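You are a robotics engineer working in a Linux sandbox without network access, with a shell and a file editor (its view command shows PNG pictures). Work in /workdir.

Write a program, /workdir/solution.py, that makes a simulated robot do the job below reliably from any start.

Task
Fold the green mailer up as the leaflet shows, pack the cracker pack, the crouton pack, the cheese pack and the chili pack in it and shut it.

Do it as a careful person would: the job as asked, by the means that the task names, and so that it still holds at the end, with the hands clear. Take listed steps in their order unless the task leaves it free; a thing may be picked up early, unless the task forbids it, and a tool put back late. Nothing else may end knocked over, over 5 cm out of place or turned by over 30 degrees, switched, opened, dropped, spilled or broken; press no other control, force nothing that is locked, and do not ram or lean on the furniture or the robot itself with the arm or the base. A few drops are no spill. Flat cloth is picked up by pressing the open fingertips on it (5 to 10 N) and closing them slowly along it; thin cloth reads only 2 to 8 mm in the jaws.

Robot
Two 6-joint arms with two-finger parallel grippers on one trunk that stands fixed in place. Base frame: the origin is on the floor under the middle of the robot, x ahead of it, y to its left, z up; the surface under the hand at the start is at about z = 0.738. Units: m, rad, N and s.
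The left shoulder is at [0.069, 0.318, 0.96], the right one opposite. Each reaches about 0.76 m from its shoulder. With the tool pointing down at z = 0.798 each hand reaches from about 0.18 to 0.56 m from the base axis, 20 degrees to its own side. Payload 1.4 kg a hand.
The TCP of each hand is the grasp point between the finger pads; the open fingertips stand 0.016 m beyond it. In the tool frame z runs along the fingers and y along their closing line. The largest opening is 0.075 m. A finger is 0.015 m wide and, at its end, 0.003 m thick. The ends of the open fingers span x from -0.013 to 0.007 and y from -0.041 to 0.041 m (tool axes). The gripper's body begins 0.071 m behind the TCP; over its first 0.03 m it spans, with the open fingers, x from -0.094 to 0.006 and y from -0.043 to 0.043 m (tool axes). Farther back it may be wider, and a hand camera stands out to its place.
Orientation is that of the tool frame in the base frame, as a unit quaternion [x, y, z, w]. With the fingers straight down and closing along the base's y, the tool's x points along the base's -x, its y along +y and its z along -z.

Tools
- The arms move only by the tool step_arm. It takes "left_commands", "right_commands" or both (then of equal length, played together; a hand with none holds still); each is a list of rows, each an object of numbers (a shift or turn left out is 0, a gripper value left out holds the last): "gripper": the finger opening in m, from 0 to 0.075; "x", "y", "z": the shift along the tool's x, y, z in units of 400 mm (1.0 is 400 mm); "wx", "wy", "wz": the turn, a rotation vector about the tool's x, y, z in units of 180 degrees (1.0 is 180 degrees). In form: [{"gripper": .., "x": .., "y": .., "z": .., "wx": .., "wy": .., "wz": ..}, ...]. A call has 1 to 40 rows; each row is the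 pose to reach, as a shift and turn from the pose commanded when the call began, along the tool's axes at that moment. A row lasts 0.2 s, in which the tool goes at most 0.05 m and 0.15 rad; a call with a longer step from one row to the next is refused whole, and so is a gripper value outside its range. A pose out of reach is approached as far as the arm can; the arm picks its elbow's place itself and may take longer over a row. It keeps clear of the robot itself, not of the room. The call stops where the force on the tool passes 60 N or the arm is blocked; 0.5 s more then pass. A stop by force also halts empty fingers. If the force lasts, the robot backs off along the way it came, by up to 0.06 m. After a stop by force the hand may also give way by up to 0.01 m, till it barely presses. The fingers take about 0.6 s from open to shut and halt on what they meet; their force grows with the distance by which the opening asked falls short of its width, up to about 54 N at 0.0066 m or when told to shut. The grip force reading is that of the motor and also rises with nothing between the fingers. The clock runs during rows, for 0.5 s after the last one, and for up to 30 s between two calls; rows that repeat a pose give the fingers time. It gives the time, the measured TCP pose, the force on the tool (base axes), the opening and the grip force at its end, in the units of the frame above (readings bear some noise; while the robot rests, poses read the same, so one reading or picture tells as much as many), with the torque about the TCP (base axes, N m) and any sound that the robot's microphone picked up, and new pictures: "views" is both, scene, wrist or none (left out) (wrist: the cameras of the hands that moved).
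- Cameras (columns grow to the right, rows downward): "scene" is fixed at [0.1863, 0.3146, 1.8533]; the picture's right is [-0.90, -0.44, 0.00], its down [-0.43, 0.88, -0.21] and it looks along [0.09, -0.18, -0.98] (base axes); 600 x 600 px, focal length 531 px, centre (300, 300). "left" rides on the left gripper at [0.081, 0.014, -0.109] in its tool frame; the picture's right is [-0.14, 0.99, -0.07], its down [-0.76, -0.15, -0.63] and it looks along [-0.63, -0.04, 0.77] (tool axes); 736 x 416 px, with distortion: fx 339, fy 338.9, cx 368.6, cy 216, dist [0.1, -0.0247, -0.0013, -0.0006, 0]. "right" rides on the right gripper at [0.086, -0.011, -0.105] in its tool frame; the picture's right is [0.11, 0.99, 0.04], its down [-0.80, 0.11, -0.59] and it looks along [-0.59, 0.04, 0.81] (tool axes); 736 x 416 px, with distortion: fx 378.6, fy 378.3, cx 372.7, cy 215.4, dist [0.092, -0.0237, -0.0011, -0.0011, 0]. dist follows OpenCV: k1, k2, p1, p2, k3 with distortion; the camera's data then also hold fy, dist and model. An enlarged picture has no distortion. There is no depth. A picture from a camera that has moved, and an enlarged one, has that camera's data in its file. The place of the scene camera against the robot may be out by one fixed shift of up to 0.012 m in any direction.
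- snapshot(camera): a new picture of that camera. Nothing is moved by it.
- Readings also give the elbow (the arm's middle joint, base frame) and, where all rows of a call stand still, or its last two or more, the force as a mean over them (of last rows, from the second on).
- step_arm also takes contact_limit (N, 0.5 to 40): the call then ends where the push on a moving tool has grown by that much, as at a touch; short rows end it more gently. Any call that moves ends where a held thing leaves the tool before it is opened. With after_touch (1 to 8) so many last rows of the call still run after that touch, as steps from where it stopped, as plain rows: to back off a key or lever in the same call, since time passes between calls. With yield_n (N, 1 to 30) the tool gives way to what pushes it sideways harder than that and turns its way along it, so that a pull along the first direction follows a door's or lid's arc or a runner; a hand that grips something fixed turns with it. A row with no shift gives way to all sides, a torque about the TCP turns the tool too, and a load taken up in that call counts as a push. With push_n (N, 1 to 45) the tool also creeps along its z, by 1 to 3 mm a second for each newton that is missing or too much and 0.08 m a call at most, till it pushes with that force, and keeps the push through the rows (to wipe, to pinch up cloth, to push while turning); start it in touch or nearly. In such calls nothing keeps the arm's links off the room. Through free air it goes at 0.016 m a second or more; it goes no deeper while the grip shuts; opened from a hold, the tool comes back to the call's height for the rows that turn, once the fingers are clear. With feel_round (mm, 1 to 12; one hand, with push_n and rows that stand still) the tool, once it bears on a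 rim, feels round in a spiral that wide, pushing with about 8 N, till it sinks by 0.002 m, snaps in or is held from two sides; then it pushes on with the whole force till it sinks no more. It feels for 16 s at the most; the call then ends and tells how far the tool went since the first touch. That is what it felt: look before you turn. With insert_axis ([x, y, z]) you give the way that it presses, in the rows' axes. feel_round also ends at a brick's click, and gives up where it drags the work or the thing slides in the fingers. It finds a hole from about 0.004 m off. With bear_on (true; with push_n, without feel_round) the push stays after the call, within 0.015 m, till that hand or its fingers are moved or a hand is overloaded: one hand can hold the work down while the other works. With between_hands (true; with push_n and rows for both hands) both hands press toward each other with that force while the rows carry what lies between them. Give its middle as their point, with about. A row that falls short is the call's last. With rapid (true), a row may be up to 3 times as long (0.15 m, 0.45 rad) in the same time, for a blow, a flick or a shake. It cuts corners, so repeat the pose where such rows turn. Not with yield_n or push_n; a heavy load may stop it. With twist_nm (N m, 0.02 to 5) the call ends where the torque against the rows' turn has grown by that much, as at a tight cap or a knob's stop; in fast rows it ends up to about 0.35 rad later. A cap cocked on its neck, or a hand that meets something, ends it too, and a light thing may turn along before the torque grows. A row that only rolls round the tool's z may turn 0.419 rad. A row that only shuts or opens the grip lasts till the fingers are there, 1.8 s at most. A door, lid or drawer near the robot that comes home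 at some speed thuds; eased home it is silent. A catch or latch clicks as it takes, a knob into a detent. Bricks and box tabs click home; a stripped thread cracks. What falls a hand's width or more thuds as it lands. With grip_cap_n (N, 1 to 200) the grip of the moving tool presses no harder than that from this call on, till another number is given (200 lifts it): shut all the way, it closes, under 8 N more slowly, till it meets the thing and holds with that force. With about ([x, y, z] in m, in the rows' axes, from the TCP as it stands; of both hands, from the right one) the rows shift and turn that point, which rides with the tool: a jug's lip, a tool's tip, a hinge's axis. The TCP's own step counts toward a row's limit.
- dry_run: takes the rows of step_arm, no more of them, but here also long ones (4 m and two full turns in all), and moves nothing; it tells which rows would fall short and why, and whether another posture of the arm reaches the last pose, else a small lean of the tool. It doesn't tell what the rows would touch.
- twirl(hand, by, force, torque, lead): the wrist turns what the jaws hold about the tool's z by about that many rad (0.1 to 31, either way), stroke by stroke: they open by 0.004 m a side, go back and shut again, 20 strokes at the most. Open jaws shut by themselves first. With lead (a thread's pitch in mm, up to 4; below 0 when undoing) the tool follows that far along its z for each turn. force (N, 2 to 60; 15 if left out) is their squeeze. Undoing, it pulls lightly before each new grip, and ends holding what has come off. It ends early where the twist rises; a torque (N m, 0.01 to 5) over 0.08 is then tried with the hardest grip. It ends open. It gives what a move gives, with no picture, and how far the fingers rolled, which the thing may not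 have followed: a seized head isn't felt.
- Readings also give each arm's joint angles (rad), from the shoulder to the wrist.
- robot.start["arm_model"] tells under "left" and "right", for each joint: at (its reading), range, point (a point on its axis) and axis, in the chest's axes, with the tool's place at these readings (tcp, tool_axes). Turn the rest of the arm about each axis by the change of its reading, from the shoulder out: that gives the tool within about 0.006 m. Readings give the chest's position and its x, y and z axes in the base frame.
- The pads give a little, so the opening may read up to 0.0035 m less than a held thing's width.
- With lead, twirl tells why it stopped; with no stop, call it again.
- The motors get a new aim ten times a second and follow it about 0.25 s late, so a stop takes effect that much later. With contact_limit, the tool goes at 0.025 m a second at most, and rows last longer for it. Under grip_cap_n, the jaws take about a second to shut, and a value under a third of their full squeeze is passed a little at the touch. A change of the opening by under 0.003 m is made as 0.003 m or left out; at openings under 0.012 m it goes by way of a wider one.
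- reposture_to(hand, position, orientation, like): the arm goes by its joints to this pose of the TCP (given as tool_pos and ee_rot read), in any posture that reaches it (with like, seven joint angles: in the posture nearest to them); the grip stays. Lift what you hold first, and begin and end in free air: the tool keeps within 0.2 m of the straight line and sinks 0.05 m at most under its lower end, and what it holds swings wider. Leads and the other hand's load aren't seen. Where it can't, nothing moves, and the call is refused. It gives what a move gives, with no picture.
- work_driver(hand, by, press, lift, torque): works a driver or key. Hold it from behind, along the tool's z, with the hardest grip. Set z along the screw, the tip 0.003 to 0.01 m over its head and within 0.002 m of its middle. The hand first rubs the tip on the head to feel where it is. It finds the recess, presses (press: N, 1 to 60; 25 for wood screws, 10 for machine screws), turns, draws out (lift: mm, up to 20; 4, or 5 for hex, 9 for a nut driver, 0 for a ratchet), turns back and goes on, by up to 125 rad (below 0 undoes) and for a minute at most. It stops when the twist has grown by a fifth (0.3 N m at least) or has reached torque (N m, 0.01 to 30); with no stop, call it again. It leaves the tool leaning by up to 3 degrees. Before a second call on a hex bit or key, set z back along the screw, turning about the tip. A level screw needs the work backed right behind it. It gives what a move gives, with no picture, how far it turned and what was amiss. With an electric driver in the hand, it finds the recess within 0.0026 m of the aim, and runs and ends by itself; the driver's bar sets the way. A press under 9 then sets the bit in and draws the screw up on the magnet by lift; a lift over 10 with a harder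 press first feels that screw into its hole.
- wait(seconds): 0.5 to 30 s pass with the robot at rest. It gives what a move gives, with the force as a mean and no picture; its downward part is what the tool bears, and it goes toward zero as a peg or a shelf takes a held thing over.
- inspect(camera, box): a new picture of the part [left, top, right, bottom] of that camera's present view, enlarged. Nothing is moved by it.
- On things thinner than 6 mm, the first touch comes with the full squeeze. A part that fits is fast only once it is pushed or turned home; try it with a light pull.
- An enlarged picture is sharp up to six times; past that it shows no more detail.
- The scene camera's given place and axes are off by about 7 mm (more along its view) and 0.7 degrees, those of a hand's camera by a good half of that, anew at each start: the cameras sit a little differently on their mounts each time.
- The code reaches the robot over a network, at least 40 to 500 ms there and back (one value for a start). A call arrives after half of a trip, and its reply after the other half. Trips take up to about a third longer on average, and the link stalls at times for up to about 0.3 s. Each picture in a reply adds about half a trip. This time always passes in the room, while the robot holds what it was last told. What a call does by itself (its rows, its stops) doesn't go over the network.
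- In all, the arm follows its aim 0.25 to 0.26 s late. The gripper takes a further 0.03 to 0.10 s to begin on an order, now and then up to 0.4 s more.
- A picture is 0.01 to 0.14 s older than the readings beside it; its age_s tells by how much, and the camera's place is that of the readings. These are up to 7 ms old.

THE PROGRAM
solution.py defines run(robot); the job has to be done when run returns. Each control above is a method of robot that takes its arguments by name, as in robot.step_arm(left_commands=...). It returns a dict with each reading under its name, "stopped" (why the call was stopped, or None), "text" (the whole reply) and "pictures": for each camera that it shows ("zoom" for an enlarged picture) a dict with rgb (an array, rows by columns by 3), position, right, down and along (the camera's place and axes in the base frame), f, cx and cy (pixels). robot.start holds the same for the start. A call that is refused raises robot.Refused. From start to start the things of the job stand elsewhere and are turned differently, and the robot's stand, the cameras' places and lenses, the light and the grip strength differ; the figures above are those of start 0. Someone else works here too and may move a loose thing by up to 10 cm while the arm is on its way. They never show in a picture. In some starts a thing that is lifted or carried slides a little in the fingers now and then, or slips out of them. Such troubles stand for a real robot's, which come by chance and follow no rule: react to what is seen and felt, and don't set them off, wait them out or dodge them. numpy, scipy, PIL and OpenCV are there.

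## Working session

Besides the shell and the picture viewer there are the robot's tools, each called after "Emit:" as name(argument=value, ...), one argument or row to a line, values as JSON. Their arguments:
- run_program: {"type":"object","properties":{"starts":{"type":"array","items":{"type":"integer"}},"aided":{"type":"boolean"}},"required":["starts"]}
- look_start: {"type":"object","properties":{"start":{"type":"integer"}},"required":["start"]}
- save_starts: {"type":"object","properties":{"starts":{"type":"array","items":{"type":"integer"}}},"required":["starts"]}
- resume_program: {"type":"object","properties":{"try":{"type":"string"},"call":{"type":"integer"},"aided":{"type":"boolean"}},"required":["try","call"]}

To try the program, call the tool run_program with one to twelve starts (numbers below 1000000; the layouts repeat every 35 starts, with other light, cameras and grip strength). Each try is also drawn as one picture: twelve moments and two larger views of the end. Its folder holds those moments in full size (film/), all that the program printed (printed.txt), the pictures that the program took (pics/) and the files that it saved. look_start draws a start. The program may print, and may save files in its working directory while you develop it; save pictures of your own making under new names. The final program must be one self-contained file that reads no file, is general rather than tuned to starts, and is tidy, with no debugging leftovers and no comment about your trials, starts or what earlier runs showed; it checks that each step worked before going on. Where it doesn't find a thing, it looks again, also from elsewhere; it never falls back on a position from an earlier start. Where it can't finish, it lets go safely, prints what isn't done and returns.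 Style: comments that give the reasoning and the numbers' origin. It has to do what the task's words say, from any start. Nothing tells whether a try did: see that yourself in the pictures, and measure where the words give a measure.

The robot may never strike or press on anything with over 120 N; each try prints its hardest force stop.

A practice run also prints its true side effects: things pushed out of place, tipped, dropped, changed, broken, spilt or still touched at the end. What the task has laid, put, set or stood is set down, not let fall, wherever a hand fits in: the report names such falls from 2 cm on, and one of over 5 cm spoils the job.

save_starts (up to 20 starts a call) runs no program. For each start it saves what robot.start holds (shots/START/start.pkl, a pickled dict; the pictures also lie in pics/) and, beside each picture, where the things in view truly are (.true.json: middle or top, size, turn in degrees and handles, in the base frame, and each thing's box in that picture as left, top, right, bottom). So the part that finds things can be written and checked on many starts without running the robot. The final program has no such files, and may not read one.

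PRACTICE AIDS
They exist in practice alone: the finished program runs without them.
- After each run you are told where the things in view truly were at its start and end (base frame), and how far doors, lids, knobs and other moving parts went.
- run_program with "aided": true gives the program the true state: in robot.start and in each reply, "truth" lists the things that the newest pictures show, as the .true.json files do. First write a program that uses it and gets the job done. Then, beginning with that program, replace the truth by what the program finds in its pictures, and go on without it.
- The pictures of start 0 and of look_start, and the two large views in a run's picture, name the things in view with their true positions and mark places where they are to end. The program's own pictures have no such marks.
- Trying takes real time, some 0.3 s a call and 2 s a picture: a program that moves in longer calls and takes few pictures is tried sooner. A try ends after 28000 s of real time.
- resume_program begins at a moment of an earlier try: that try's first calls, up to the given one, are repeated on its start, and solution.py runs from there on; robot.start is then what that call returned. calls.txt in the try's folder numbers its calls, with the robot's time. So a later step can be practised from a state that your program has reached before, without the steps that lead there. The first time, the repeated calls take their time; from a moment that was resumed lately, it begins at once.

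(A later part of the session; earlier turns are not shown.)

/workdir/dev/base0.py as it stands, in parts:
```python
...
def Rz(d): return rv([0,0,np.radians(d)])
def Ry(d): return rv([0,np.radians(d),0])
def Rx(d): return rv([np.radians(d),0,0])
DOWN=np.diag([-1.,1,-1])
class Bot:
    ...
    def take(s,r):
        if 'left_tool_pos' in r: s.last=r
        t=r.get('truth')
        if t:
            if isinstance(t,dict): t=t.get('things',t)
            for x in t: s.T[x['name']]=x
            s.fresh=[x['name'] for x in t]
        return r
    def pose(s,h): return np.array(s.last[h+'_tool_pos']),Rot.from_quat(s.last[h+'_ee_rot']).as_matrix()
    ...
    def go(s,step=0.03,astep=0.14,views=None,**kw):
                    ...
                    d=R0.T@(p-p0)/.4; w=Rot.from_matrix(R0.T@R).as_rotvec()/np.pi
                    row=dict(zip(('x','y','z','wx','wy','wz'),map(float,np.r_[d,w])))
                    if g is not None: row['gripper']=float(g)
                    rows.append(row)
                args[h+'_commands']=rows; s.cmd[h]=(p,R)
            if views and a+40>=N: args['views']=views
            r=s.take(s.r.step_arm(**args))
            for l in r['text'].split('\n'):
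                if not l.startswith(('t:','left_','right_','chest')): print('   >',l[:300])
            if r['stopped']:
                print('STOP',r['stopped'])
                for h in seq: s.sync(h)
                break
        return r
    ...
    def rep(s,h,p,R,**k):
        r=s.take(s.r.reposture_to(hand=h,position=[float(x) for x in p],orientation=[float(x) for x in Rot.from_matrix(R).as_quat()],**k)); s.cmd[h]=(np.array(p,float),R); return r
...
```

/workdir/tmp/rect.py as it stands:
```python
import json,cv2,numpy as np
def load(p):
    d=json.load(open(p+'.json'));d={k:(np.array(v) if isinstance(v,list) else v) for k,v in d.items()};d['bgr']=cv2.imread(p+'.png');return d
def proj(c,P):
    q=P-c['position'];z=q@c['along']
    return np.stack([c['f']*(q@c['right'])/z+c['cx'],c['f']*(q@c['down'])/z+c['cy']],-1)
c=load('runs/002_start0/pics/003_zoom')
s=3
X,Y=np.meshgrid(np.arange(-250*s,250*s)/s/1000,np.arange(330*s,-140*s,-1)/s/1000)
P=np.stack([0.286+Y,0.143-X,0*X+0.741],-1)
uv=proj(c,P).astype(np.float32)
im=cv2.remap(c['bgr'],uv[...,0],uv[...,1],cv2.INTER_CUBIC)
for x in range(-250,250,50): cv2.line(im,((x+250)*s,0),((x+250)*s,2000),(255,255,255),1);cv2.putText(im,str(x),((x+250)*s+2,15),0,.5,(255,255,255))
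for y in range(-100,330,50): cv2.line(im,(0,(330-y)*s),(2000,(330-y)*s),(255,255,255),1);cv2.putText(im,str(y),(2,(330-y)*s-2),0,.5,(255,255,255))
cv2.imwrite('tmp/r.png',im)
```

Emit:
run_program(
  starts=[3],
  aided=true,
)

```text
start 3: the program ran to its end; ended at 34 s after 31 calls; force stops 0; side effects: none; picture: runs/004_start3/film.png
truly, at the start (base frame, m): green mailer middle [0.469, 0.107, 0.741], turned -72.0 degrees; cracker pack middle [0.674, 0.51, 0.749], turned 86.0 degrees; green mailer inside top [0.473, 0.108, 0.742], turned -72.0 degrees; crouton pack middle [0.458, 0.436, 0.749], turned -21.0 degrees; cheese pack middle [0.515, -0.216, 0.748], turned 59.0 degrees; chili pack middle [0.656, -0.097, 0.747], turned -171.0 degrees; green mailer left inner wall middle [0.407, 0.301, 0.741], turned to 0.0 degrees (shut 90.0, open 0.0); green mailer left wall top middle [0.417, 0.269, 0.741], turned to 0.0 degrees (shut 90.0, open 0.0); green mailer left outer wall middle [0.428, 0.235, 0.741], turned to 0.0 degrees (shut 90.0, open 0.0); green mailer left front ear middle [0.34, 0.201, 0.741], turned to -0.0 degrees (shut 90.0, open 0.0); green mailer left back ear middle [0.519, 0.258, 0.741], turned to 0.0 degrees (shut 90.0, open 0.0); green mailer front wall middle [0.378, 0.078, 0.741], turned to 0.0 degrees (shut 90.0, open 0.0); green mailer left lid wing middle [0.615, 0.275, 0.741], turned to 0.0 degrees (shut 90.0, open 0.0); green mailer back wall middle [0.56, 0.136, 0.741], turned to -0.0 degrees (shut 90.0, open 0.0); green mailer lid middle [0.649, 0.164, 0.741], turned to -0.0 degrees (shut 90.0, open 0.0); green mailer right front ear middle [0.418, -0.044, 0.741], turned to -0.0 degrees (shut 90.0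, open 0.0)
truly, at the end (base frame, m): green mailer middle [0.469, 0.107, 0.741], turned -72.0 degrees; cracker pack middle [0.674, 0.51, 0.749], turned 86.0 degrees; green mailer inside top [0.473, 0.108, 0.742], turned -72.0 degrees; crouton pack middle [0.458, 0.436, 0.749], turned -21.0 degrees; cheese pack middle [0.515, -0.216, 0.748], turned 59.0 degrees; chili pack middle [0.656, -0.097, 0.747], turned -171.0 degrees; green mailer left inner wall middle [0.407, 0.301, 0.741], turned to 0.0 degrees (shut 90.0, open 0.0); green mailer left wall top middle [0.417, 0.269, 0.741], turned to 0.0 degrees (shut 90.0, open 0.0); green mailer left outer wall middle [0.428, 0.235, 0.741], turned to 0.0 degrees (shut 90.0, open 0.0); green mailer left front ear middle [0.34, 0.201, 0.741], turned to -0.0 degrees (shut 90.0, open 0.0); green mailer left back ear middle [0.519, 0.258, 0.741], turned to 0.0 degrees (shut 90.0, open 0.0); green mailer left lid wing middle [0.615, 0.275, 0.741], turned to 0.0 degrees (shut 90.0, open 0.0); green mailer front wall middle [0.378, 0.078, 0.741], turned to 0.0 degrees (shut 90.0, open 0.0); green mailer back wall middle [0.56, 0.136, 0.741], turned to -0.0 degrees (shut 90.0, open 0.0); green mailer lid middle [0.649, 0.164, 0.741], turned to -0.0 degrees (shut 90.0, open 0.0); green mailer right inner wall middle [0.531, -0.088, 0.741], turned to 0.0 degrees (shut 90.0, open 0.0)
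truly, parts that move: green mailer left inner wall turns from 90 (shut) to 0 (open) degrees: 0 at the start, 0 to 0 on the way, 0 at the end; green mailer left wall top turns from 90 (shut) to 0 (open) degrees: 0 at the start, 0 to 0 on the way, 0 at the end; green mailer left outer wall turns from 90 (shut) to 0 (open) degrees: 0 at the start, 0 to 0 on the way, 0 at the end; green mailer left front ear turns from 90 (shut) to 0 (open) degrees: -0 at the start, -0 to -0 on the way, -0 at the end; green mailer left back ear turns from 90 (shut) to 0 (open) degrees: 0 at the start, 0 to 0 on the way, 0 at the end; green mailer front wall turns from 90 (shut) to 0 (open) degrees: 0 at the start, 0 to 0 on the way, 0 at the end; green mailer left lid wing turns from 90 (shut) to 0 (open) degrees: 0 at the start, 0 to 0 on the way, 0 at the end; green mailer back wall turns from 90 (shut) to 0 (open) degrees: -0 at the start, -0 to -0 on the way, -0 at the end
 -72.0}, {'name': 'crouton pack', 'centre': [0.458, 0.436, 0.749], 'size': [0.075, 0.048, 0.019], 'yaw': -21.0, 'tilt': 0, 'foot_top_z': [0.739, 0.758]}, {'name': 'cheese pack', 'centre': [0.515, -0.216, 0.748], 'size': [0.06, 0.042, 0.018], 'yaw': 59.0, 'tilt': 0, 'foot_top_z': [0.739, 0.757]}, {'name': 'chili pack', 'centre': [0.656, -0.097, 0.747], 'size': [0.052, 0.036, 0.015], 'yaw': -171.0, 'tilt': 0, 'foot_top_z': [0.739, 0.755]}, {'name': 'green mailer left inner wall', 'centre': [0.407, 0.301, 0.741], 'handles': [[0.4, 0.323, 0.741]], 'moves': 'turns', 'axis': [0.95, 0.3, 0.0], 'pivot': [0.416, 0.272, 0.741], 'now': 0.0, 'shut_open': [90.0, 0.0]}, {'name': 'green mailer left wall top', 'centre': [0.417, 0.269, 0.741], 'moves': 'turns', 'axis': [0.95, 0.3, 0.0], 'pivot': [0.418, 0.265, 0.741], 'now': 0.0, 'shut_open':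 [90.0, 0.0]}, {'name': 'green mailer left outer wall', 'centre': [0.428, 0.235, 0.741], 'moves': 'turns', 'axis': [0.95, 0.3, 0.0], 'pivot': [0.437, 0.205, 0.741], 'now': 0.0, 'shut_open': [90.0, 0.0]}, {'name': 'green mailer left front ear', 'centre': [0.34, 0.201, 0.741], 'handles': [[0.337, 0.224, 0.741]], 'moves': 'turns', 'axis': [0.95, 0.3, 0.0], 'pivot': [0.347, 0.173, 0.741], 'now': -0.0, 'shut_open': [90.0, 0.0]}, {'name': 'green mailer left back ear', 'centre': [0.519, 0.258, 0.741], 'handles': [[0.509, 0.279, 0.741]], 'moves': 'turns', 'axis': [0.95, 0.3, 0.0], 'pivot': [0.53, 0.231, 0.741], 'now': 0.0, 'shut_open': [90.0, 0.0]}, {'name': 'green mailer left lid wing', 'centre': [0.615, 0.275, 0.741], 'handles': [[0.621, 0.3, 0.741]], 'moves': 'turns', 'axis': [0.95, 0.3, 0.0], 'pivot': [0.62, 0.252, 0.741], 'now': 0.0, 'shut_open': [90.0, 0.0]}, {'name': 'green mailer front wall', 'centre': [0.378, 0.078, 0.741], 'moves': 'turns', 'axis': [-0.3, 0.95, 0.0], 'pivot': [0.408, 0.087, 0.741], 'now': 0.0, 'shut_open': [90.0, 0.0]}, {'name': 'green mailer back wall', 'centre': [0.56, 0.136, 0.741], 'moves': 'turns', 'axis': [0.3, -0.95, 0.0], 'pivot': [0.53, 0.126, 0.741], 'now': -0.0, 'shut_open': [90.0, 0.0]}, {'name': 'green mailer lid', 'centre': [0.649, 0.164, 0.741], 'moves': 'turns', 'axis': [0.3, -0.95, 0.0], 'pivot': [0.59, 0.145, 0.741], 'now': -0.0, 'shut_open': [90.0, 0.0]}, {'name': 'green mailer right inner wall', 'centre': [0.531, -0.088, 0.741], 'handles': [[0.538, -0.11, 0.741]], 'moves': 'turns', 'axis': [-0.95, -0.3, 0.0], 'pivot': [0.522, -0.058, 0.741], 'now': 0.0, 'shut_open': [90.0, 0.0]}], 'pictures': {}}
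```

```bash
cd /workdir; cut -c1-420 runs/004_start3/printed.txt | grep -v "^   > *$" | head -50; python3 -c "
import cv2,numpy as np,glob
f=sorted(glob.glob('runs/004_start3/pics/*zoom*.png'))
ims=[cv2.resize(cv2.imread(x),(600,600)) for x in f]
im=np.vstack([np.hstack(ims[:3]),np.hstack(ims[3:6])])
cv2.imwrite('tmp/z.png',(255*(im/255.)**0.6).astype(np.uint8))
"
```

```text
<class 'list'> 16
['t: 1.0', 'left_tool_pos: [0.3614, 0.4008, 0.9012]', 'left_ee_rot: [0.0, 1.0, 0.002, 0.003]', 'left_ft_force: [1.2, -0.7, 0.3]', 'left_torque: [-0.01, 0.01, 0.02]', 'left_width: 0.075', 'left_grasp_force: 0.1', 'left_joint angles: [-0.283, 0.365, 0.0, 1.707, 1.063, 1.573, -0.281]', 'left_elbow: [0.17, 0.332, 1.2071]', 'chest position: [-0.0001, 0.0, 0.9599]', 'chest axes: [[1.0, 0.0, 0.0], [0.0, 1.0, 0.0], [0.0, 0.0
 l p [0.3614 0.4008 0.9012] err [1.4 0.8 1.2] rot [ 0.2 -0.3  0. ] F [1.2, -0.7, 0.3] w 0.075
wait l p [0.361  0.4011 0.9014] err [1.  1.1 1.4] rot [ 0.2 -0.3  0.1] F [0.3, -0.3, 1.6] w 0.075
-41.22233069692219
   > left joints allow a turn about the tool's z of: [1.745, -2.443]
[0.05, 0, 0] l p [0.4105 0.3989 0.8999] err [ 0.5 -1.1 -0.1] rot [ 0.2 -0.3  0. ] F [-3.5, -1.0, -0.4] w 0.075
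   > left joints allow a turn about the tool's z of: [1.745, -2.443]
[0, 0, 0] l p [0.3598 0.398  0.8983] err [-0.2 -2.  -1.7] rot [0.1 0.2 0.1] F [2.8, 0.6, 0.1] w 0.075
   > left joints allow a turn about the tool's z of: [1.571, -2.618]
[0, 0.05, 0] l p [0.36   0.4488 0.9   ] err [ 0.  -1.2  0. ] rot [ 0.3 -0.2  0.1] F [-2.1, -0.6, -0.5] w 0.075
   > left joints allow a turn about the tool's z of: [1.745, -2.443]
[0, 0, 0] l p [0.3585 0.3999 0.8981] err [-1.5 -0.1 -1.9] rot [ 0.1  0.3 -0.1] F [-0.8, 0.2, 0.0] w 0.075
   > left joints allow a turn about the tool's z of: [1.745, -2.443]
[0, 0, 0.05] l p [0.3586 0.3997 0.9484] err [-1.4 -0.3 -1.6] rot [0.  0.3 0. ] F [-2.8, -0.9, -1.0] w 0.075
   > left joints allow a turn about the tool's z of: [1.745, -2.443]
[0, 0, 0] l p [0.3612 0.4008 0.9023] err [1.2 0.8 2.3] rot [ 0.2 -0.3  0. ] F [-0.4, 0.4, 1.2] w 0.075
   > left joints allow a turn about the tool's z of: [1.745, -2.443]
[0, 0, 0.003] l p [0.3606 0.4001 0.9032] err [0.6 0.1 0.2] rot [ 0.2 -0.1  0. ] F [-1.3, -0.3, -0.6] w 0.075
   > left joints allow a turn about the tool's z of: [1.745, -2.443]
[0, 0, 0.006] l p [0.3612 0.4001 0.9062] err [1.2 0.1 0.2] rot [ 0.2 -0.1  0. ] F [0.8, 0.1, -0.4] w 0.075
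   > left joints allow a turn about the tool's z of: [1.745, -2.443]
[0, 0, 0.009] l p [0.3596 0.4    0.907 ] err [-0.4  0.  -2. ] rot [0.1 0.3 0. ] F [-0.9, 0.1, -0.8] w 0.075
   > left joints allow a turn about the tool's z of: [1.745, -2.443]
[0, 0, 0.012] l p [0.3606 0.4007 0.9103] err [ 0.6  0.7 -1.7] rot [0.1 0.2 0. ] F [-0.5, 0.4, 0.1] w 0.075
   > left joints allow a turn about the tool's z of: [1.745, -2.443]
[0.003, 0, 0.012] l p [0.3626 0.4003 0.9118] err [-0.4  0.3 -0.2] rot [ 0.2 -0.1  0. ] F [-1.3, 0.2, -0.9] w 0.075
   > left joints allow a turn about the tool's z of: [1.745, -2.443]
[0.006, 0, 0.012] l p [0.3655 0.4001 0.9125] err [-0.5  0.1  0.5] rot [ 0.2 -0.3  0. ] F [-1.0, 0.4, -0.9] w 0.075
   > left joints allow a turn about the tool's z of: [1.745, -2.443]
[0.009, 0, 0.012] l p [0.3683 0.4011 0.913 ] err [-0.7  1.1  1. ] rot [ 0.2 -0.3  0. ] F [-0.8, 0.3, -0.5] w 0.075
   > left joints allow a turn about the tool's z of: [1.745, -2.443]
[0.009, 0.003, 0.012] l p [0.3694 0.4029 0.9133] err [ 0.4 -0.1  1.3] rot [ 0.2 -0.3  0.1] F [-0.5, -0.8, -0.1] w 0.075
   > left joints allow a turn about the tool's z of: [1.745, -2.443]
[0.009, 0.006, 0.012] l p [0.369  0.4058 0.9124] err [ 0.  -0.2  0.4] rot [ 0.2 -0.1  0.1] F [-0.3, 0.1, 0.1] w 0.075
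   > left joints allow a turn about the tool's z of: [1.745, -2.443]
[0.009, 0.009, 0.012] l p [0.3685 0.4081 0.9126] err [-0.5 -0.9  0.6] rot [ 0.2 -0.1  0.1] F [-1.1, 0.2, -0.7] w 0.075
   > left joints allow a turn about the tool's z of: [1.222, -2.967]
0 l p [0.3604 0.4001 0.9005] err [0.4 0.1 0.5] rot [-0.2 -0.4  0.4] F [0.3, 0.0, 0.4] w 0.075
   > left joints allow a turn about the tool's z of: [1.222, -2.967]
0 l p [0.3599 0.4001 0.9004] err [-0.1  0.1  0.4] rot [ 0.  -0.2  0.1] F [0.4, -0.7, -0.6] w 0.0
   > left joints allow a turn about the tool's z of: [1.92, -2.269]
45 l p [0.3595 0.3995 0.8998] err [-0.5 -0.5 -0.2] rot [-0.3  0.1 -0.4] F [-0.6, -0.9, -0.6] w 0.0
   > left joints allow a turn about the tool's z of: [2.793, -1.396]
90 l p [0.3604 0.399  0.8976] err [ 0.4 -1.  -2.4] rot [-0.3  0.2 -0.2] F [1.8, 0.3, -0.8] w 0.0
   > left joints allow a turn about the tool's z of: [2.793, -1.396]
90 l p [0.3593 0.3991 0.8982] err [-0.7 -0.9 -1.8] rot [-0.2  0.4 -0.2] F [-0.5, -1.0, 0.0] w 0.0748
   > left joints allow a turn about the tool's z of: [3.491, -0.698]
135 l p [0.3594 0.3988 0.8991] err [-0.6 -1.2 -0.9] rot [-0.1  0.3 -0.5] F [-0.6, 0.2, -0.4] w 0.0748
{'stopped': None, 'text': 'left hand would fall short: row 1 (row 1: joint 4 at its end (1 is at the shoulder); short by 0.37 m and 0.0 rad; no clear posture reaches the last pose from here)', 'left hand would fall short': 'row 1 (row 1: joint 4 at its end (1 is at the shoulder); short by 0.37 m and 0.0 rad; no clear posture reaches the last pose from here)', 'truth': [{'name': 'green mailer', 'centre': [0.469, 0.107
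```

View /workdir/tmp/z.png

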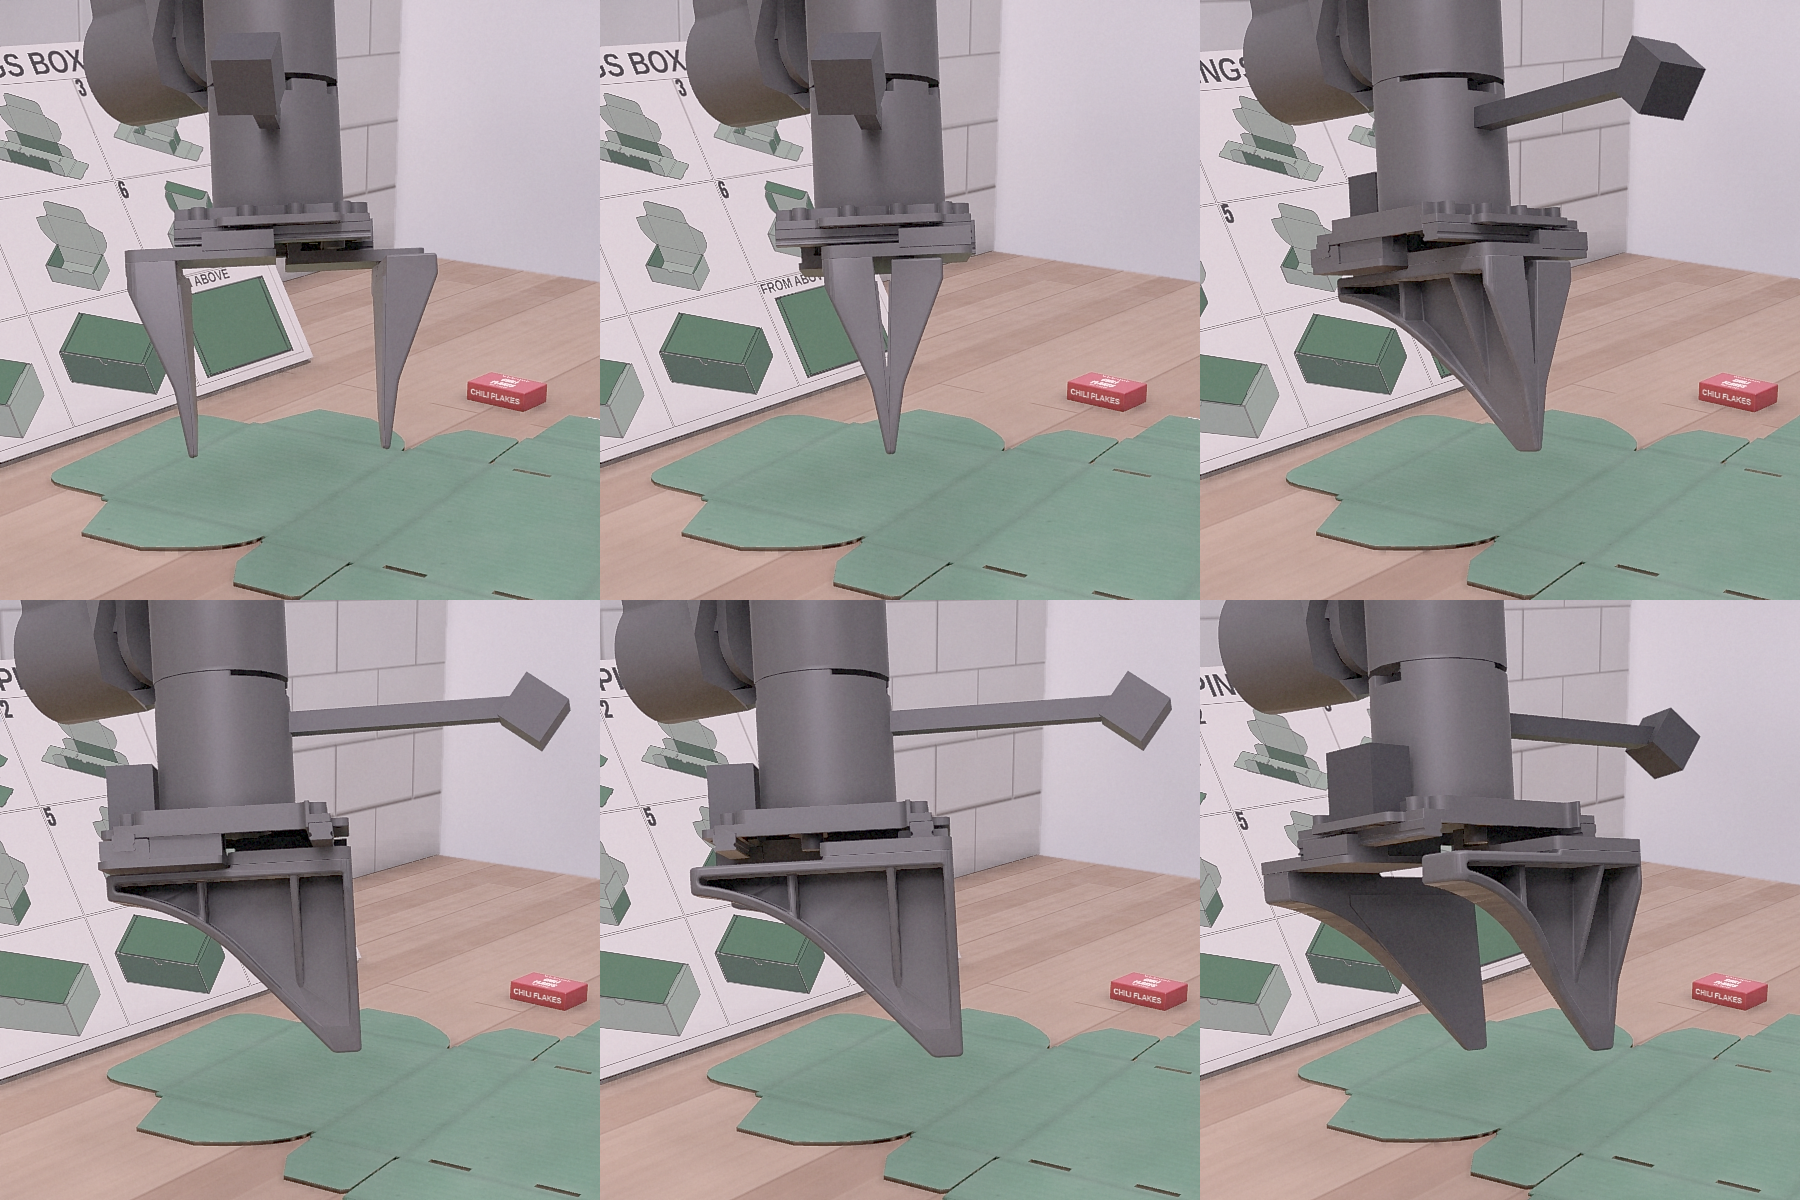

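```bash
cd /workdir && cat > tmp/g.py <<'EOF'
import pickle,cv2,numpy as np
L=pickle.load(open('runs/004_start3/grip.pkl','rb'))
def proj(c,P):
    q=P-c['position'];z=q@c['along']
    return np.stack([c['f']*(q@c['right'])/z+c['cx'],c['f']*(q@c['down'])/z+c['cy']],-1)
out=[];s=4
for i,ax,lo,hi in((3,0,-140,120),(1,1,-60,60)):
    (p,R),w,c=L[i]
    A,Z=np.meshgrid(np.arange(lo*s,hi*s)/s/1000,np.arange(-170*s,30*s)/s/1000)
    P=p+A[...,None]*R[:,ax]+Z[...,None]*R[:,2]
    uv=proj(c,P).astype(np.float32)
    im=cv2.remap((255*(c['rgb'][...,::-1]/255.)**.6).astype(np.uint8),uv[...,0],uv[...,1],cv2.INTER_CUBIC)
    o=im.copy()
    for x in range(lo,hi,20): cv2.line(o,((x-lo)*s,0),((x-lo)*s,2000),(0,255,255),1);cv2.putText(o,str(x),((x-lo)*s+2,15),0,.5,(0,0,255))
    for y in range(-160,30,20): cv2.line(o,(0,(170+y)*s),(2000,(170+y)*s),(0,255,255),1);cv2.putText(o,str(y),(2,(170+y)*s-2),0,.5,(0,0,255))
    out.append(cv2.addWeighted(im,.4,o,.6,0))
cv2.imwrite('tmp/r.png',np.hstack(out))
EOF
python3 tmp/g.py
```

```text
(no output)
```

View /workdir/tmp/r.png

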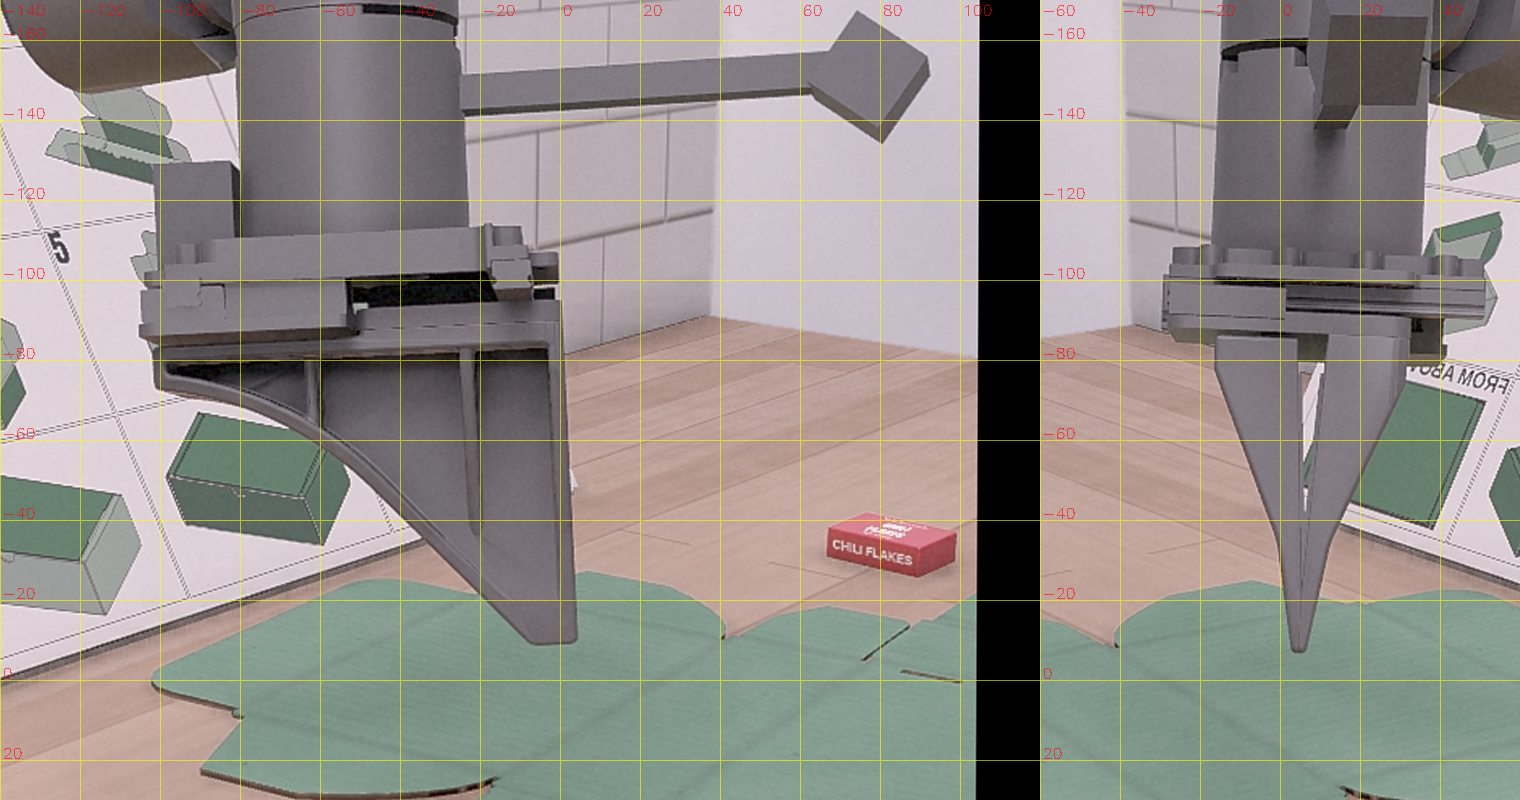

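```bash
cd /workdir
cat >> tmp/rect.py <<'EOF'
im=cv2.remap(c['bgr'],uv[...,0],uv[...,1],cv2.INTER_CUBIC).astype(float)
g=(im[...,1]-im[...,2]); g=cv2.GaussianBlur(g,(0,0),1.5)
m=(g>4).astype(np.uint8)
cs,hh=cv2.findContours(m,cv2.RETR_LIST,cv2.CHAIN_APPROX_NONE)
cs=sorted(cs,key=cv2.contourArea)[::-1]
def mm(c): c=c.reshape(-1,2).astype(float); return np.c_[c[:,0]/3-250,330-c[:,1]/3]
sl=[mm(c) for c in cs if 700<cv2.contourArea(c)<2000 and -50<mm(c)[:,1].mean()<65]
cen=np.array([x.mean(0) for x in sl]);o=cen.mean(0);d=cen[cen[:,0]>0].mean(0)-cen[cen[:,0]<0].mean(0);a=np.arctan2(d[1],d[0])
R=np.array([[np.cos(a),-np.sin(a)],[np.sin(a),np.cos(a)]])
np.set_printoptions(precision=1,suppress=True,linewidth=200)
for x in sl: q=(x-o)@R;print(q.min(0),q.max(0))
q=(mm(cv2.approxPolyDP(cs[0],2.2,True))-o)@R
print(' '.join('(%.1f,%.1f)'%tuple(p) for p in q))
th=[]
for i in range(20):
    x=[x for x in json.load(open(f'shots/{i}/pics/000_scene.true.json'))['things'] if x['name']=='green mailer'][0];th.append(np.diff(x['foot_top_z'])[0])
print(np.mean(th))
EOF
python3 tmp/rect.py
sed -i "s/if not l.startswith(('t:','left_','right_','chest'))/if l.strip() and not l.startswith(('t:','left_','right_','chest','left joints','right joints'))/" dev/base0.py
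cat > dev/e2.py <<'EOF'
def run(robot):
    b=Bot(robot); log=[]; rng=np.random.default_rng(1)
    m=b.T['green mailer']; C=np.array(m['centre'])
    b.rep('right',[.25,-.42,.98],DOWN)
    for h,sg in(('left',1),('right',-1)):
        n=0
        while n<22:
            az=np.degrees(np.arctan2(C[1]-sg*.3,C[0]-.06))
            R=Rz(az)@Ry(-rng.uniform(-25,25))@Rx(rng.uniform(-30,30))@Rz(rng.uniform(-80,80))@DOWN
            ax=R@np.array([-.55,0,.83]); 
            if ax[2]>-.55: continue
            cam=C+[rng.uniform(-.08,.08),rng.uniform(-.1,.1),0]-ax*rng.uniform(.22,.38)
            p=cam-R@[.083,0,-.107]
            if p[2]<.77 or p[0]<.22 or (cam[0]<.2 and cam[2]<.95): continue
            try: b.rep(h,p,R)
            except robot.Refused as e: print('refused',str(e)[:100]); continue
            b.take(robot.wait(seconds=.5))
            r=robot.snapshot(camera=h); n+=1
            log.append((h,b.pose(h),b.last[h+'_joint angles'],r['pictures'][h]))
        b.rep(h,[.25,sg*.42,.98],DOWN)
    pickle.dump(dict(log=log,start={k:v for k,v in robot.start.items()},T=b.T),open('cal.pkl','wb'))
EOF
cat dev/base0.py dev/e2.py > solution.py
```

```text
[-99.1  20.5] [-94.2  46.8]
[-99.1 -46.8] [-94.3 -20.5]
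[ 94.2 -47.2] [ 99.  -20.5]
[94.4 20.8] [99.1 46.8]
(75.0,307.7) (67.6,309.4) (-59.4,309.8) (-73.4,307.9) (-81.1,302.7) (-85.5,295.7) (-87.3,287.1) (-87.3,254.1) (-92.3,252.1) (-93.0,246.1) (-145.6,226.0) (-145.7,183.0) (-143.8,178.7) (-128.7,154.5) (-117.8,142.1) (-109.5,135.6) (-102.2,131.9) (-94.6,130.2) (-93.6,128.8) (-98.6,127.9) (-101.7,125.2) (-133.7,122.9) (-158.8,109.5) (-159.6,71.8) (-155.3,66.1) (-166.0,65.2) (-169.0,60.9) (-232.0,58.3) (-233.7,57.0) (-233.8,47.3) (-236.5,43.6) (-235.6,37.3) (-236.4,23.6) (-234.4,21.3) (-233.8,18.3) (-233.9,-20.7) (-236.2,-23.7) (-235.4,-35.4) (-236.1,-44.4) (-233.8,-47.4) (-233.6,-57.4) (-230.3,-58.8) (-168.3,-61.4) (-166.0,-65.4) (-155.3,-65.9) (-154.7,-66.6) (-159.4,-71.5) (-159.1,-108.2) (-155.8,-111.2) (-134.3,-123.1) (-130.3,-123.5) (-143.3,-125.3) (-154.0,-125.2) (-155.7,-126.9) (-150.7,-126.9) (-149.7,-129.6) (-148.3,-127.0) (-144.0,-126.3) (-145.0,-127.7) (-144.0,-130.3) (-142.3,-127.7) (-142.0,-130.4) (-139.4,-130.7) (-138.7,-129.4) (-140.3,-128.4) (-140.3,-127.0) (-136.7,-127.1) (-135.7,-128.1) (-136.0,-130.1) (-134.0,-128.4) (-134.0,-127.1) (-130.0,-126.5) (-126.4,-131.5) (-125.7,-129.9) (-127.7,-127.2) (-125.6,-125.9) (-121.3,-127.2) (-117.0,-126.6) (-116.7,-128.6) (-115.0,-128.6) (-114.6,-126.7) (-112.0,-126.0) (-101.3,-127.5) (-99.0,-126.5) (-97.3,-128.2) (-96.3,-126.8) (-85.6,-126.3) (-73.7,-128.1) (-72.6,-126.8) (-67.6,-126.1) (-61.0,-127.2) (-50.0,-127.3) (-47.6,-126.4) (-46.7,-127.7) (-36.6,-126.5) (-21.3,-127.3) (0.0,-126.2) (14.7,-127.0) (17.4,-126.0) (23.4,-127.1) (29.7,-126.2) (36.0,-126.6) (37.7,-129.3) (39.0,-126.9) (44.4,-126.3) (55.7,-127.4) (77.4,-127.0) (79.0,-128.7) (82.7,-126.7) (90.0,-127.5) (92.0,-126.5) (102.4,-126.6) (104.4,-127.6) (110.7,-127.7) (124.4,-126.2) (126.0,-127.2) (128.4,-126.2) (135.7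,-127.0) (136.0,-125.6) (132.7,-124.9) (126.4,-126.5) (120.7,-125.8) (120.7,-124.1) (134.1,-122.9) (159.2,-108.2) (159.3,-71.5) (154.7,-66.5) (155.3,-65.8) (165.4,-65.3) (168.1,-61.0) (231.1,-58.3) (233.1,-57.3) (233.6,-46.7) (236.3,-43.4) (236.1,-23.7) (233.8,-20.7) (233.9,20.3) (236.3,24.0) (236.5,44.0) (233.9,47.7) (233.7,57.7) (223.3,59.1) (168.0,61.4) (165.4,65.4) (155.4,65.8) (154.4,66.5) (159.8,71.8) (159.5,109.1) (134.0,123.1) (102.4,125.1) (99.4,127.8) (93.7,128.8) (94.4,130.2) (102.1,131.7) (109.1,135.3) (121.9,146.2) (131.4,157.8) (146.0,181.9) (146.4,225.3) (145.1,227.3) (94.6,245.2) (93.3,246.5) (93.0,251.8) (88.1,254.2) (88.1,288.2) (86.8,294.6) (82.2,302.6)
0.0030000000000000027
```

Emit:
run_program(
  starts=[19],
  aided=true,
)

```text
start 19: the program ran to its end; ended at 181 s after 189 calls; force stops 0; side effects: none; picture: runs/005_start19/film.png
truly, at the start (base frame, m): green mailer middle [0.423, 0.088, 0.738], turned -97.0 degrees; cracker pack middle [0.495, 0.449, 0.745], turned -127.0 degrees; green mailer inside top [0.427, 0.087, 0.74], turned -97.0 degrees; crouton pack middle [0.757, 0.303, 0.745], turned -55.0 degrees; cheese pack middle [0.506, -0.262, 0.745], turned -1.0 degrees; chili pack middle [0.355, -0.306, 0.745], turned 150.0 degrees; green mailer right front ear middle [0.313, -0.028, 0.738], turned to -0.0 degrees (shut 90.0, open 0.0); green mailer right inner wall middle [0.396, -0.115, 0.738], turned to 0.0 degrees (shut 90.0, open 0.0); green mailer right wall top middle [0.401, -0.081, 0.738], turned to 0.0 degrees (shut 90.0, open 0.0); green mailer right outer wall middle [0.405, -0.046, 0.738], turned to 0.0 degrees (shut 90.0, open 0.0); green mailer front wall middle [0.328, 0.1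, 0.738], turned to 0.0 degrees (shut 90.0, open 0.0); green mailer left front ear middle [0.346, 0.227, 0.738], turned to -0.0 degrees (shut 90.0, open 0.0); green mailer right back ear middle [0.5, -0.052, 0.738], turned to 0.0 degrees (shut 90.0, open 0.0); green mailer left outer wall middle [0.44, 0.222, 0.738], turned to 0.0 degrees (shut 90.0, open 0.0); green mailer left wall top middle [0.445, 0.256, 0.738], turned to 0.0 degrees (shut 90.0, open 0.0); green mailer left inner wall middle [0.449, 0.29, 0.738], turned to 0.0 degrees (shut 90.0, open 0.0)
truly, at the end (base frame, m): green mailer middle [0.423, 0.088, 0.738], turned -97.0 degrees; cracker pack middle [0.495, 0.449, 0.745], turned -127.0 degrees; green mailer inside top [0.427, 0.087, 0.74], turned -97.0 degrees; crouton pack middle [0.757, 0.303, 0.745], turned -55.0 degrees; cheese pack middle [0.506, -0.262, 0.745], turned -1.0 degrees; chili pack middle [0.355, -0.306, 0.745], turned 150.0 degrees; green mailer left front ear middle [0.346, 0.227, 0.738], turned to -0.0 degrees (shut 90.0, open 0.0); green mailer left inner wall middle [0.449, 0.29, 0.738], turned to 0.0 degrees (shut 90.0, open 0.0); green mailer left wall top middle [0.445, 0.256, 0.738], turned to 0.0 degrees (shut 90.0, open 0.0); green mailer left outer wall middle [0.44, 0.222, 0.738], turned to 0.0 degrees (shut 90.0, open 0.0); green mailer front wall middle [0.328, 0.1, 0.738], turned to 0.0 degrees (shut 90.0, open 0.0); green mailer right inner wall middle [0.396, -0.115, 0.738], turned to 0.0 degrees (shut 90.0, open 0.0); green mailer left back ear middle [0.533, 0.203, 0.738], turned to 0.0 degrees (shut 90.0, open 0.0); green mailer right wall top middle [0.401, -0.081, 0.738], turned to 0.0 degrees (shut 90.0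, open 0.0)
truly, parts that move: green mailer right front ear turns from 90 (shut) to 0 (open) degrees: -0 at the start, -0 to -0 on the way, -0 at the end; green mailer right inner wall turns from 90 (shut) to 0 (open) degrees: 0 at the start, 0 to 0 on the way, 0 at the end; green mailer right wall top turns from 90 (shut) to 0 (open) degrees: 0 at the start, 0 to 0 on the way, 0 at the end; green mailer right outer wall turns from 90 (shut) to 0 (open) degrees: 0 at the start, 0 to 0 on the way, 0 at the end; green mailer front wall turns from 90 (shut) to 0 (open) degrees: 0 at the start, 0 to 0 on the way, 0 at the end; green mailer left front ear turns from 90 (shut) to 0 (open) degrees: -0 at the start, -0 to -0 on the way, -0 at the end; green mailer right back ear turns from 90 (shut) to 0 (open) degrees: 0 at the start, 0 to 0 on the way, 0 at the end; green mailer left outer wall turns from 90 (shut) to 0 (open) degrees: 0 at the start, 0 to 0 on the way, 0 at the end
refused it found no way there; nothing moved
refused it found no way there; nothing moved
refused it found no way there; nothing moved
refused it found no way there; nothing moved
refused it found no way there; nothing moved
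refused it found no way there; nothing moved
refused it found no way there; nothing moved
refused it found no way there; nothing moved
refused it found no way there; nothing moved
refused it found no way there; nothing moved
refused it found no way there; nothing moved
refused it found no way there; nothing moved
refused it found no way there; nothing moved
refused it found no way there; nothing moved
refused it found no way there; nothing moved
refused it found no way there; nothing moved
refused it found no way there; nothing moved
refused it found no way there; nothing moved
refused it found no way there; nothing moved
refused it found no way there; nothing moved
refused it found no way there; nothing moved
refused it found no way there; nothing moved
refused it found no way there; nothing moved
refused it found no way there; nothing moved
refused it found no way there; nothing moved
refused it found no way there; nothing moved
refused it found no way there; nothing moved
refused it found no way there; nothing moved
refused it found no way there; nothing moved
refused it found no way there; nothing moved
refused it found no way there; nothing moved
refused it found no way there; nothing moved
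refused it found no way there; nothing moved
refused it found no way there; nothing moved
refused it found no way there; nothing moved
refused it found no way there; nothing moved
refused it found no way there; nothing moved
refused it found no way there; nothing moved
refused it found no way there; nothing moved
refused it found no way there; nothing moved
refused it found no way there; nothing moved
refused it found no way there; nothing moved
refused it found no way there; nothing moved
refused it found no way there; nothing moved
refused it found no way there; nothing moved
refused it found no way there; nothing moved
refused it found no way there; nothing moved
refused it found no way there; nothing moved
refused it found no way there; nothing moved
refused it found no way there; nothing moved
refused it found no way there; nothing moved
refused it found no way there; nothing moved
refused it found no way there; nothing moved
refused it found no way there; nothing moved
```

```bash
cd /workdir && cat > dev/geom.py <<'EOF'
import numpy as np, cv2
from scipy.spatial.transform import Rotation as Rot
from scipy.optimize import least_squares
HALF=[(0,309.6),(65,309.6),(74,307.9),(81.5,302.7),(86.2,295),(87.7,287.5),(87.7,254),(92.6,252),(93,246),(146,226.5),(146,182),(138.5,168.5),(130,156),(120,144),(109.3,135.5),(102,131.8),(94.4,130.2),(93.7,128.8),(99,127.8),(102,125.2),(134,123),(159.4,109),(159.6,71.7),(155,66),(165.6,65.3),(168.3,61.2),(233.8,58),(233.8,-58),(168.3,-61.2),(165.6,-65.3),(155,-66),(159.6,-71.7),(159.4,-109),(134,-123),(102,-125.2),(99,-126.4),(11,-126.4),(9.5,-121),(5.5,-117),(0,-115.4)]
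OUT=np.array(HALF+[(-x,y) for x,y in HALF[-2:0:-1]])/1000
def sample(poly,step=.004):
    P=[];N=[]
    for a,b in zip(poly,np.roll(poly,-1,0)):
        L=np.linalg.norm(b-a)
        if L<.006: continue
        n=int(L/step); d=(b-a)/L
        for t in (np.arange(n)+.5)/n: P.append(a+t*(b-a));N.append([-d[1],d[0]])
    return np.array(P),np.array(N)
def project(c,Pc):
    x=Pc[...,0]/Pc[...,2];y=Pc[...,1]/Pc[...,2]
    if 'dist' in c:
        k1,k2,p1,p2,k3=c['dist'];r=np.minimum(x*x+y*y,2.5);s=1+k1*r+k2*r*r
        x,y=x*s+2*p1*x*y+p2*(r+2*x*x),y*s+p1*(r+2*y*y)+2*p2*x*y
    return np.stack([c['f']*x+c['cx'],c.get('fy',c['f'])*y+c['cy']],-1)
def camR(c): return np.stack([c['right'],c['down'],c['along']],1)
def rv(v): return Rot.from_rotvec(v).as_matrix()
EOF
cat > tmp/pnp.py <<'EOF'
import sys,pickle;sys.path.insert(0,'dev')
from geom import *
from scipy.ndimage import map_coordinates
np.set_printoptions(precision=1,suppress=True,linewidth=200)
D=pickle.load(open(sys.argv[1]+'/cal.pkl','rb'));m=D['T']['green mailer']
T=D['T'];d=np.array(T['green mailer right inner wall']['handles'][0])-T['green mailer left inner wall']['handles'][0];yaw=np.arctan2(d[1],d[0])
B=rv([0,0,yaw]);o=np.array(m['centre'])
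P,N=sample(OUT);P=np.c_[P,0*P[:,0]]@B.T+o;N=np.c_[N,0*N[:,0]]@B.T
res=[];ims=[]
for h,(p,R),q,c in D['log']:
    im=cv2.GaussianBlur(c['rgb'].astype(np.float32),(0,0),.8)
    g=(im[...,1]-im[...,0])/(im.sum(-1)+20); v=im.sum(-1)
    C=camR(c);t=c['position'].copy()
    for rad in(45,35,25,15,8,5,4):
        Q=P.copy();Q[:,2]+=.0015
        Pc=(Q-t)@C;uv=project(c,Pc);n=project(c,(Q+N*.001-t)@C)-uv
        tt=project(c,(Q+np.cross(N,[0,0,1])*.001-t)@C)-uv;nn=np.c_[tt[:,1],-tt[:,0]];nn*=np.sign((nn*n).sum(1))[:,None];n=nn/np.linalg.norm(nn,axis=1)[:,None]
        s=np.arange(-rad-3,rad+4);S=uv[:,None]+s[None,:,None]*n[:,None]-.5
        G=map_coordinates(g,[S[...,1],S[...,0]],order=1,cval=np.nan)
        e=(G[:,2:-4]-G[:,4:-2]);ok=(G[:,:-6]>.04)&(G[:,6:]<-.04);e=np.where(ok,e,0);e=np.nan_to_num(e)
        k=e.argmax(1);good=(e.max(1)>.03)&(Pc[:,2]>.05)&(np.abs(Pc[:,0]/Pc[:,2])<1.3)
        w=np.maximum(e-.5*e.max(1,keepdims=True),0)*(np.abs(np.arange(e.shape[1])-k[:,None])<3);off=(w*s[3:-3]).sum(1)/(w.sum(1)+1e-9)
        tg=(uv+off[:,None]*n)[good]
        f=lambda x:np.r_[((project(c,(Q[good]-t-x[:3])@(rv(x[3:])@C))-tg)*n[good]).sum(1),x[:3]*rad*5,x[3:]*rad]
        r=least_squares(f,np.zeros(6),loss='cauchy',f_scale=rad/6);t=t+r.x[:3];C=rv(r.x[3:])@C
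    E=C@camR(c).T;pt=t+E@(p-c['position'])
    print(h[0],good.sum(),'%.2f'%np.median(abs(r.fun)),'dtcp',(pt-p)*1000,'rot',np.degrees(Rot.from_matrix(E).as_rotvec()),'rot_tool',np.degrees(R.T@Rot.from_matrix(E).as_rotvec()),'q',np.degrees(q).round()) if len(res)%22<8 else 0
    res.append((h,p,R,q,c['position'],camR(c),t,C,np.median(abs(r.fun)),good.sum()))
    x=c['rgb'][...,::-1].copy()
    for u in project(c,(Q-t)@C)[good]: cv2.circle(x,tuple(u.astype(int)),1,(0,255,255),-1)
    ims.append(x)
pickle.dump(res,open(sys.argv[1]+'/pnp.pkl','wb'))
cv2.imwrite('tmp/r.png',np.vstack([np.hstack(ims[0:2]),np.hstack(ims[22:24])]))
EOF
python3 tmp/pnp.py runs/005_start19
```

```text
l 164 0.11 dtcp [ 1.3 -1.8  4.1] rot [-0.3 -0.3 -2.5] rot_tool [-1.1 -1.   2.1] q [ 43.  60.   0.  44.  82. 116. -43.]
l 308 0.20 dtcp [-4.3 -1.9  2. ] rot [-0.2 -1.6 -2.8] rot_tool [ 0.5 -1.5  2.8] q [ 33.   8.   0. 114.  58.  91.  43.]
l 230 0.14 dtcp [-4.   0.6  0.5] rot [-0.  -2.7 -2.3] rot_tool [ 0.6 -1.5  3.2] q [ 37.   3.   0. 121.  41.  73.  55.]
l 285 0.25 dtcp [-1.   0.4  2.9] rot [-0.  -0.7 -2.4] rot_tool [-0.7 -1.2  2.1] q [ 49.   1.   0. 124.  52. 112. -15.]
l 266 0.18 dtcp [-2.1  1.9  3.3] rot [ 0.1 -1.3 -2.6] rot_tool [-0.5 -1.5  2.5] q [ 29.  12.   0. 111.  46.  99. -13.]
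l 274 0.20 dtcp [-1.4  0.3  2.6] rot [-0.7 -1.1 -2.8] rot_tool [-0.4 -1.8  2.6] q [ 28.  22.   0.  94.  67. 100. -10.]
l 107 0.15 dtcp [2.5 1.7 3.9] rot [-0.7 -1.2 -2.9] rot_tool [-0.8 -1.   2.9] q [ 39.  38.   0.  83.  65.  86. -13.]
l 181 0.13 dtcp [-6.7 -1.8  2.6] rot [ 0.3 -1.5 -2.9] rot_tool [ 1.2 -0.9  2.9] q [ 32.  32.   0. 103.  32.  96.  69.]
r 189 0.18 dtcp [-7.1  8.4  7.4] rot [ 2.2 -1.4 -0.9] rot_tool [ 2.  -1.5  1.1] q [ 50.  11.   0. 123.  22.  93. -51.]
r 119 0.19 dtcp [-7.5 11.  -6. ] rot [ 2.8 -1.8 -1.6] rot_tool [ 0.1 -2.4  2.8] q [ 60.  54.   0.  68.  71. 114.  -8.]
r 230 0.18 dtcp [-8.   9.   2.4] rot [ 2.4 -1.9 -1.2] rot_tool [ 1.8 -1.6  2.3] q [ 48.  33.   0.  87.  48. 113. -48.]
r 183 0.15 dtcp [-8.3 11.1 -2.6] rot [ 2.5 -1.  -0.9] rot_tool [ 1.  -1.6  2.2] q [ 62.  68.   0.  24.  78. 120. -36.]
r 207 0.15 dtcp [ 4.6  8.1 -0.4] rot [ 1.1 -1.6 -1.1] rot_tool [-0.3 -2.2  0.3] q [34. 64.  0. 23. 89. 69. 10.]
r 259 0.28 dtcp [-6.3 10.   2.5] rot [ 2.5 -0.7 -1. ] rot_tool [-2.  -1.3  1.4] q [66. 34.  0. 77. 55. 97. 55.]
r 208 0.18 dtcp [-8.8 12.5  0.6] rot [ 2.3 -1.5 -1.2] rot_tool [ 1.1 -2.1  1.9] q [ 55.  31.   0.  89.  54. 104. -25.]
r 246 0.17 dtcp [-3.9  9.2  2.2] rot [ 2.1 -1.9 -1.2] rot_tool [-0.4 -2.7  1.4] q [44. 38.  0. 79. 54. 93. 10.]
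```

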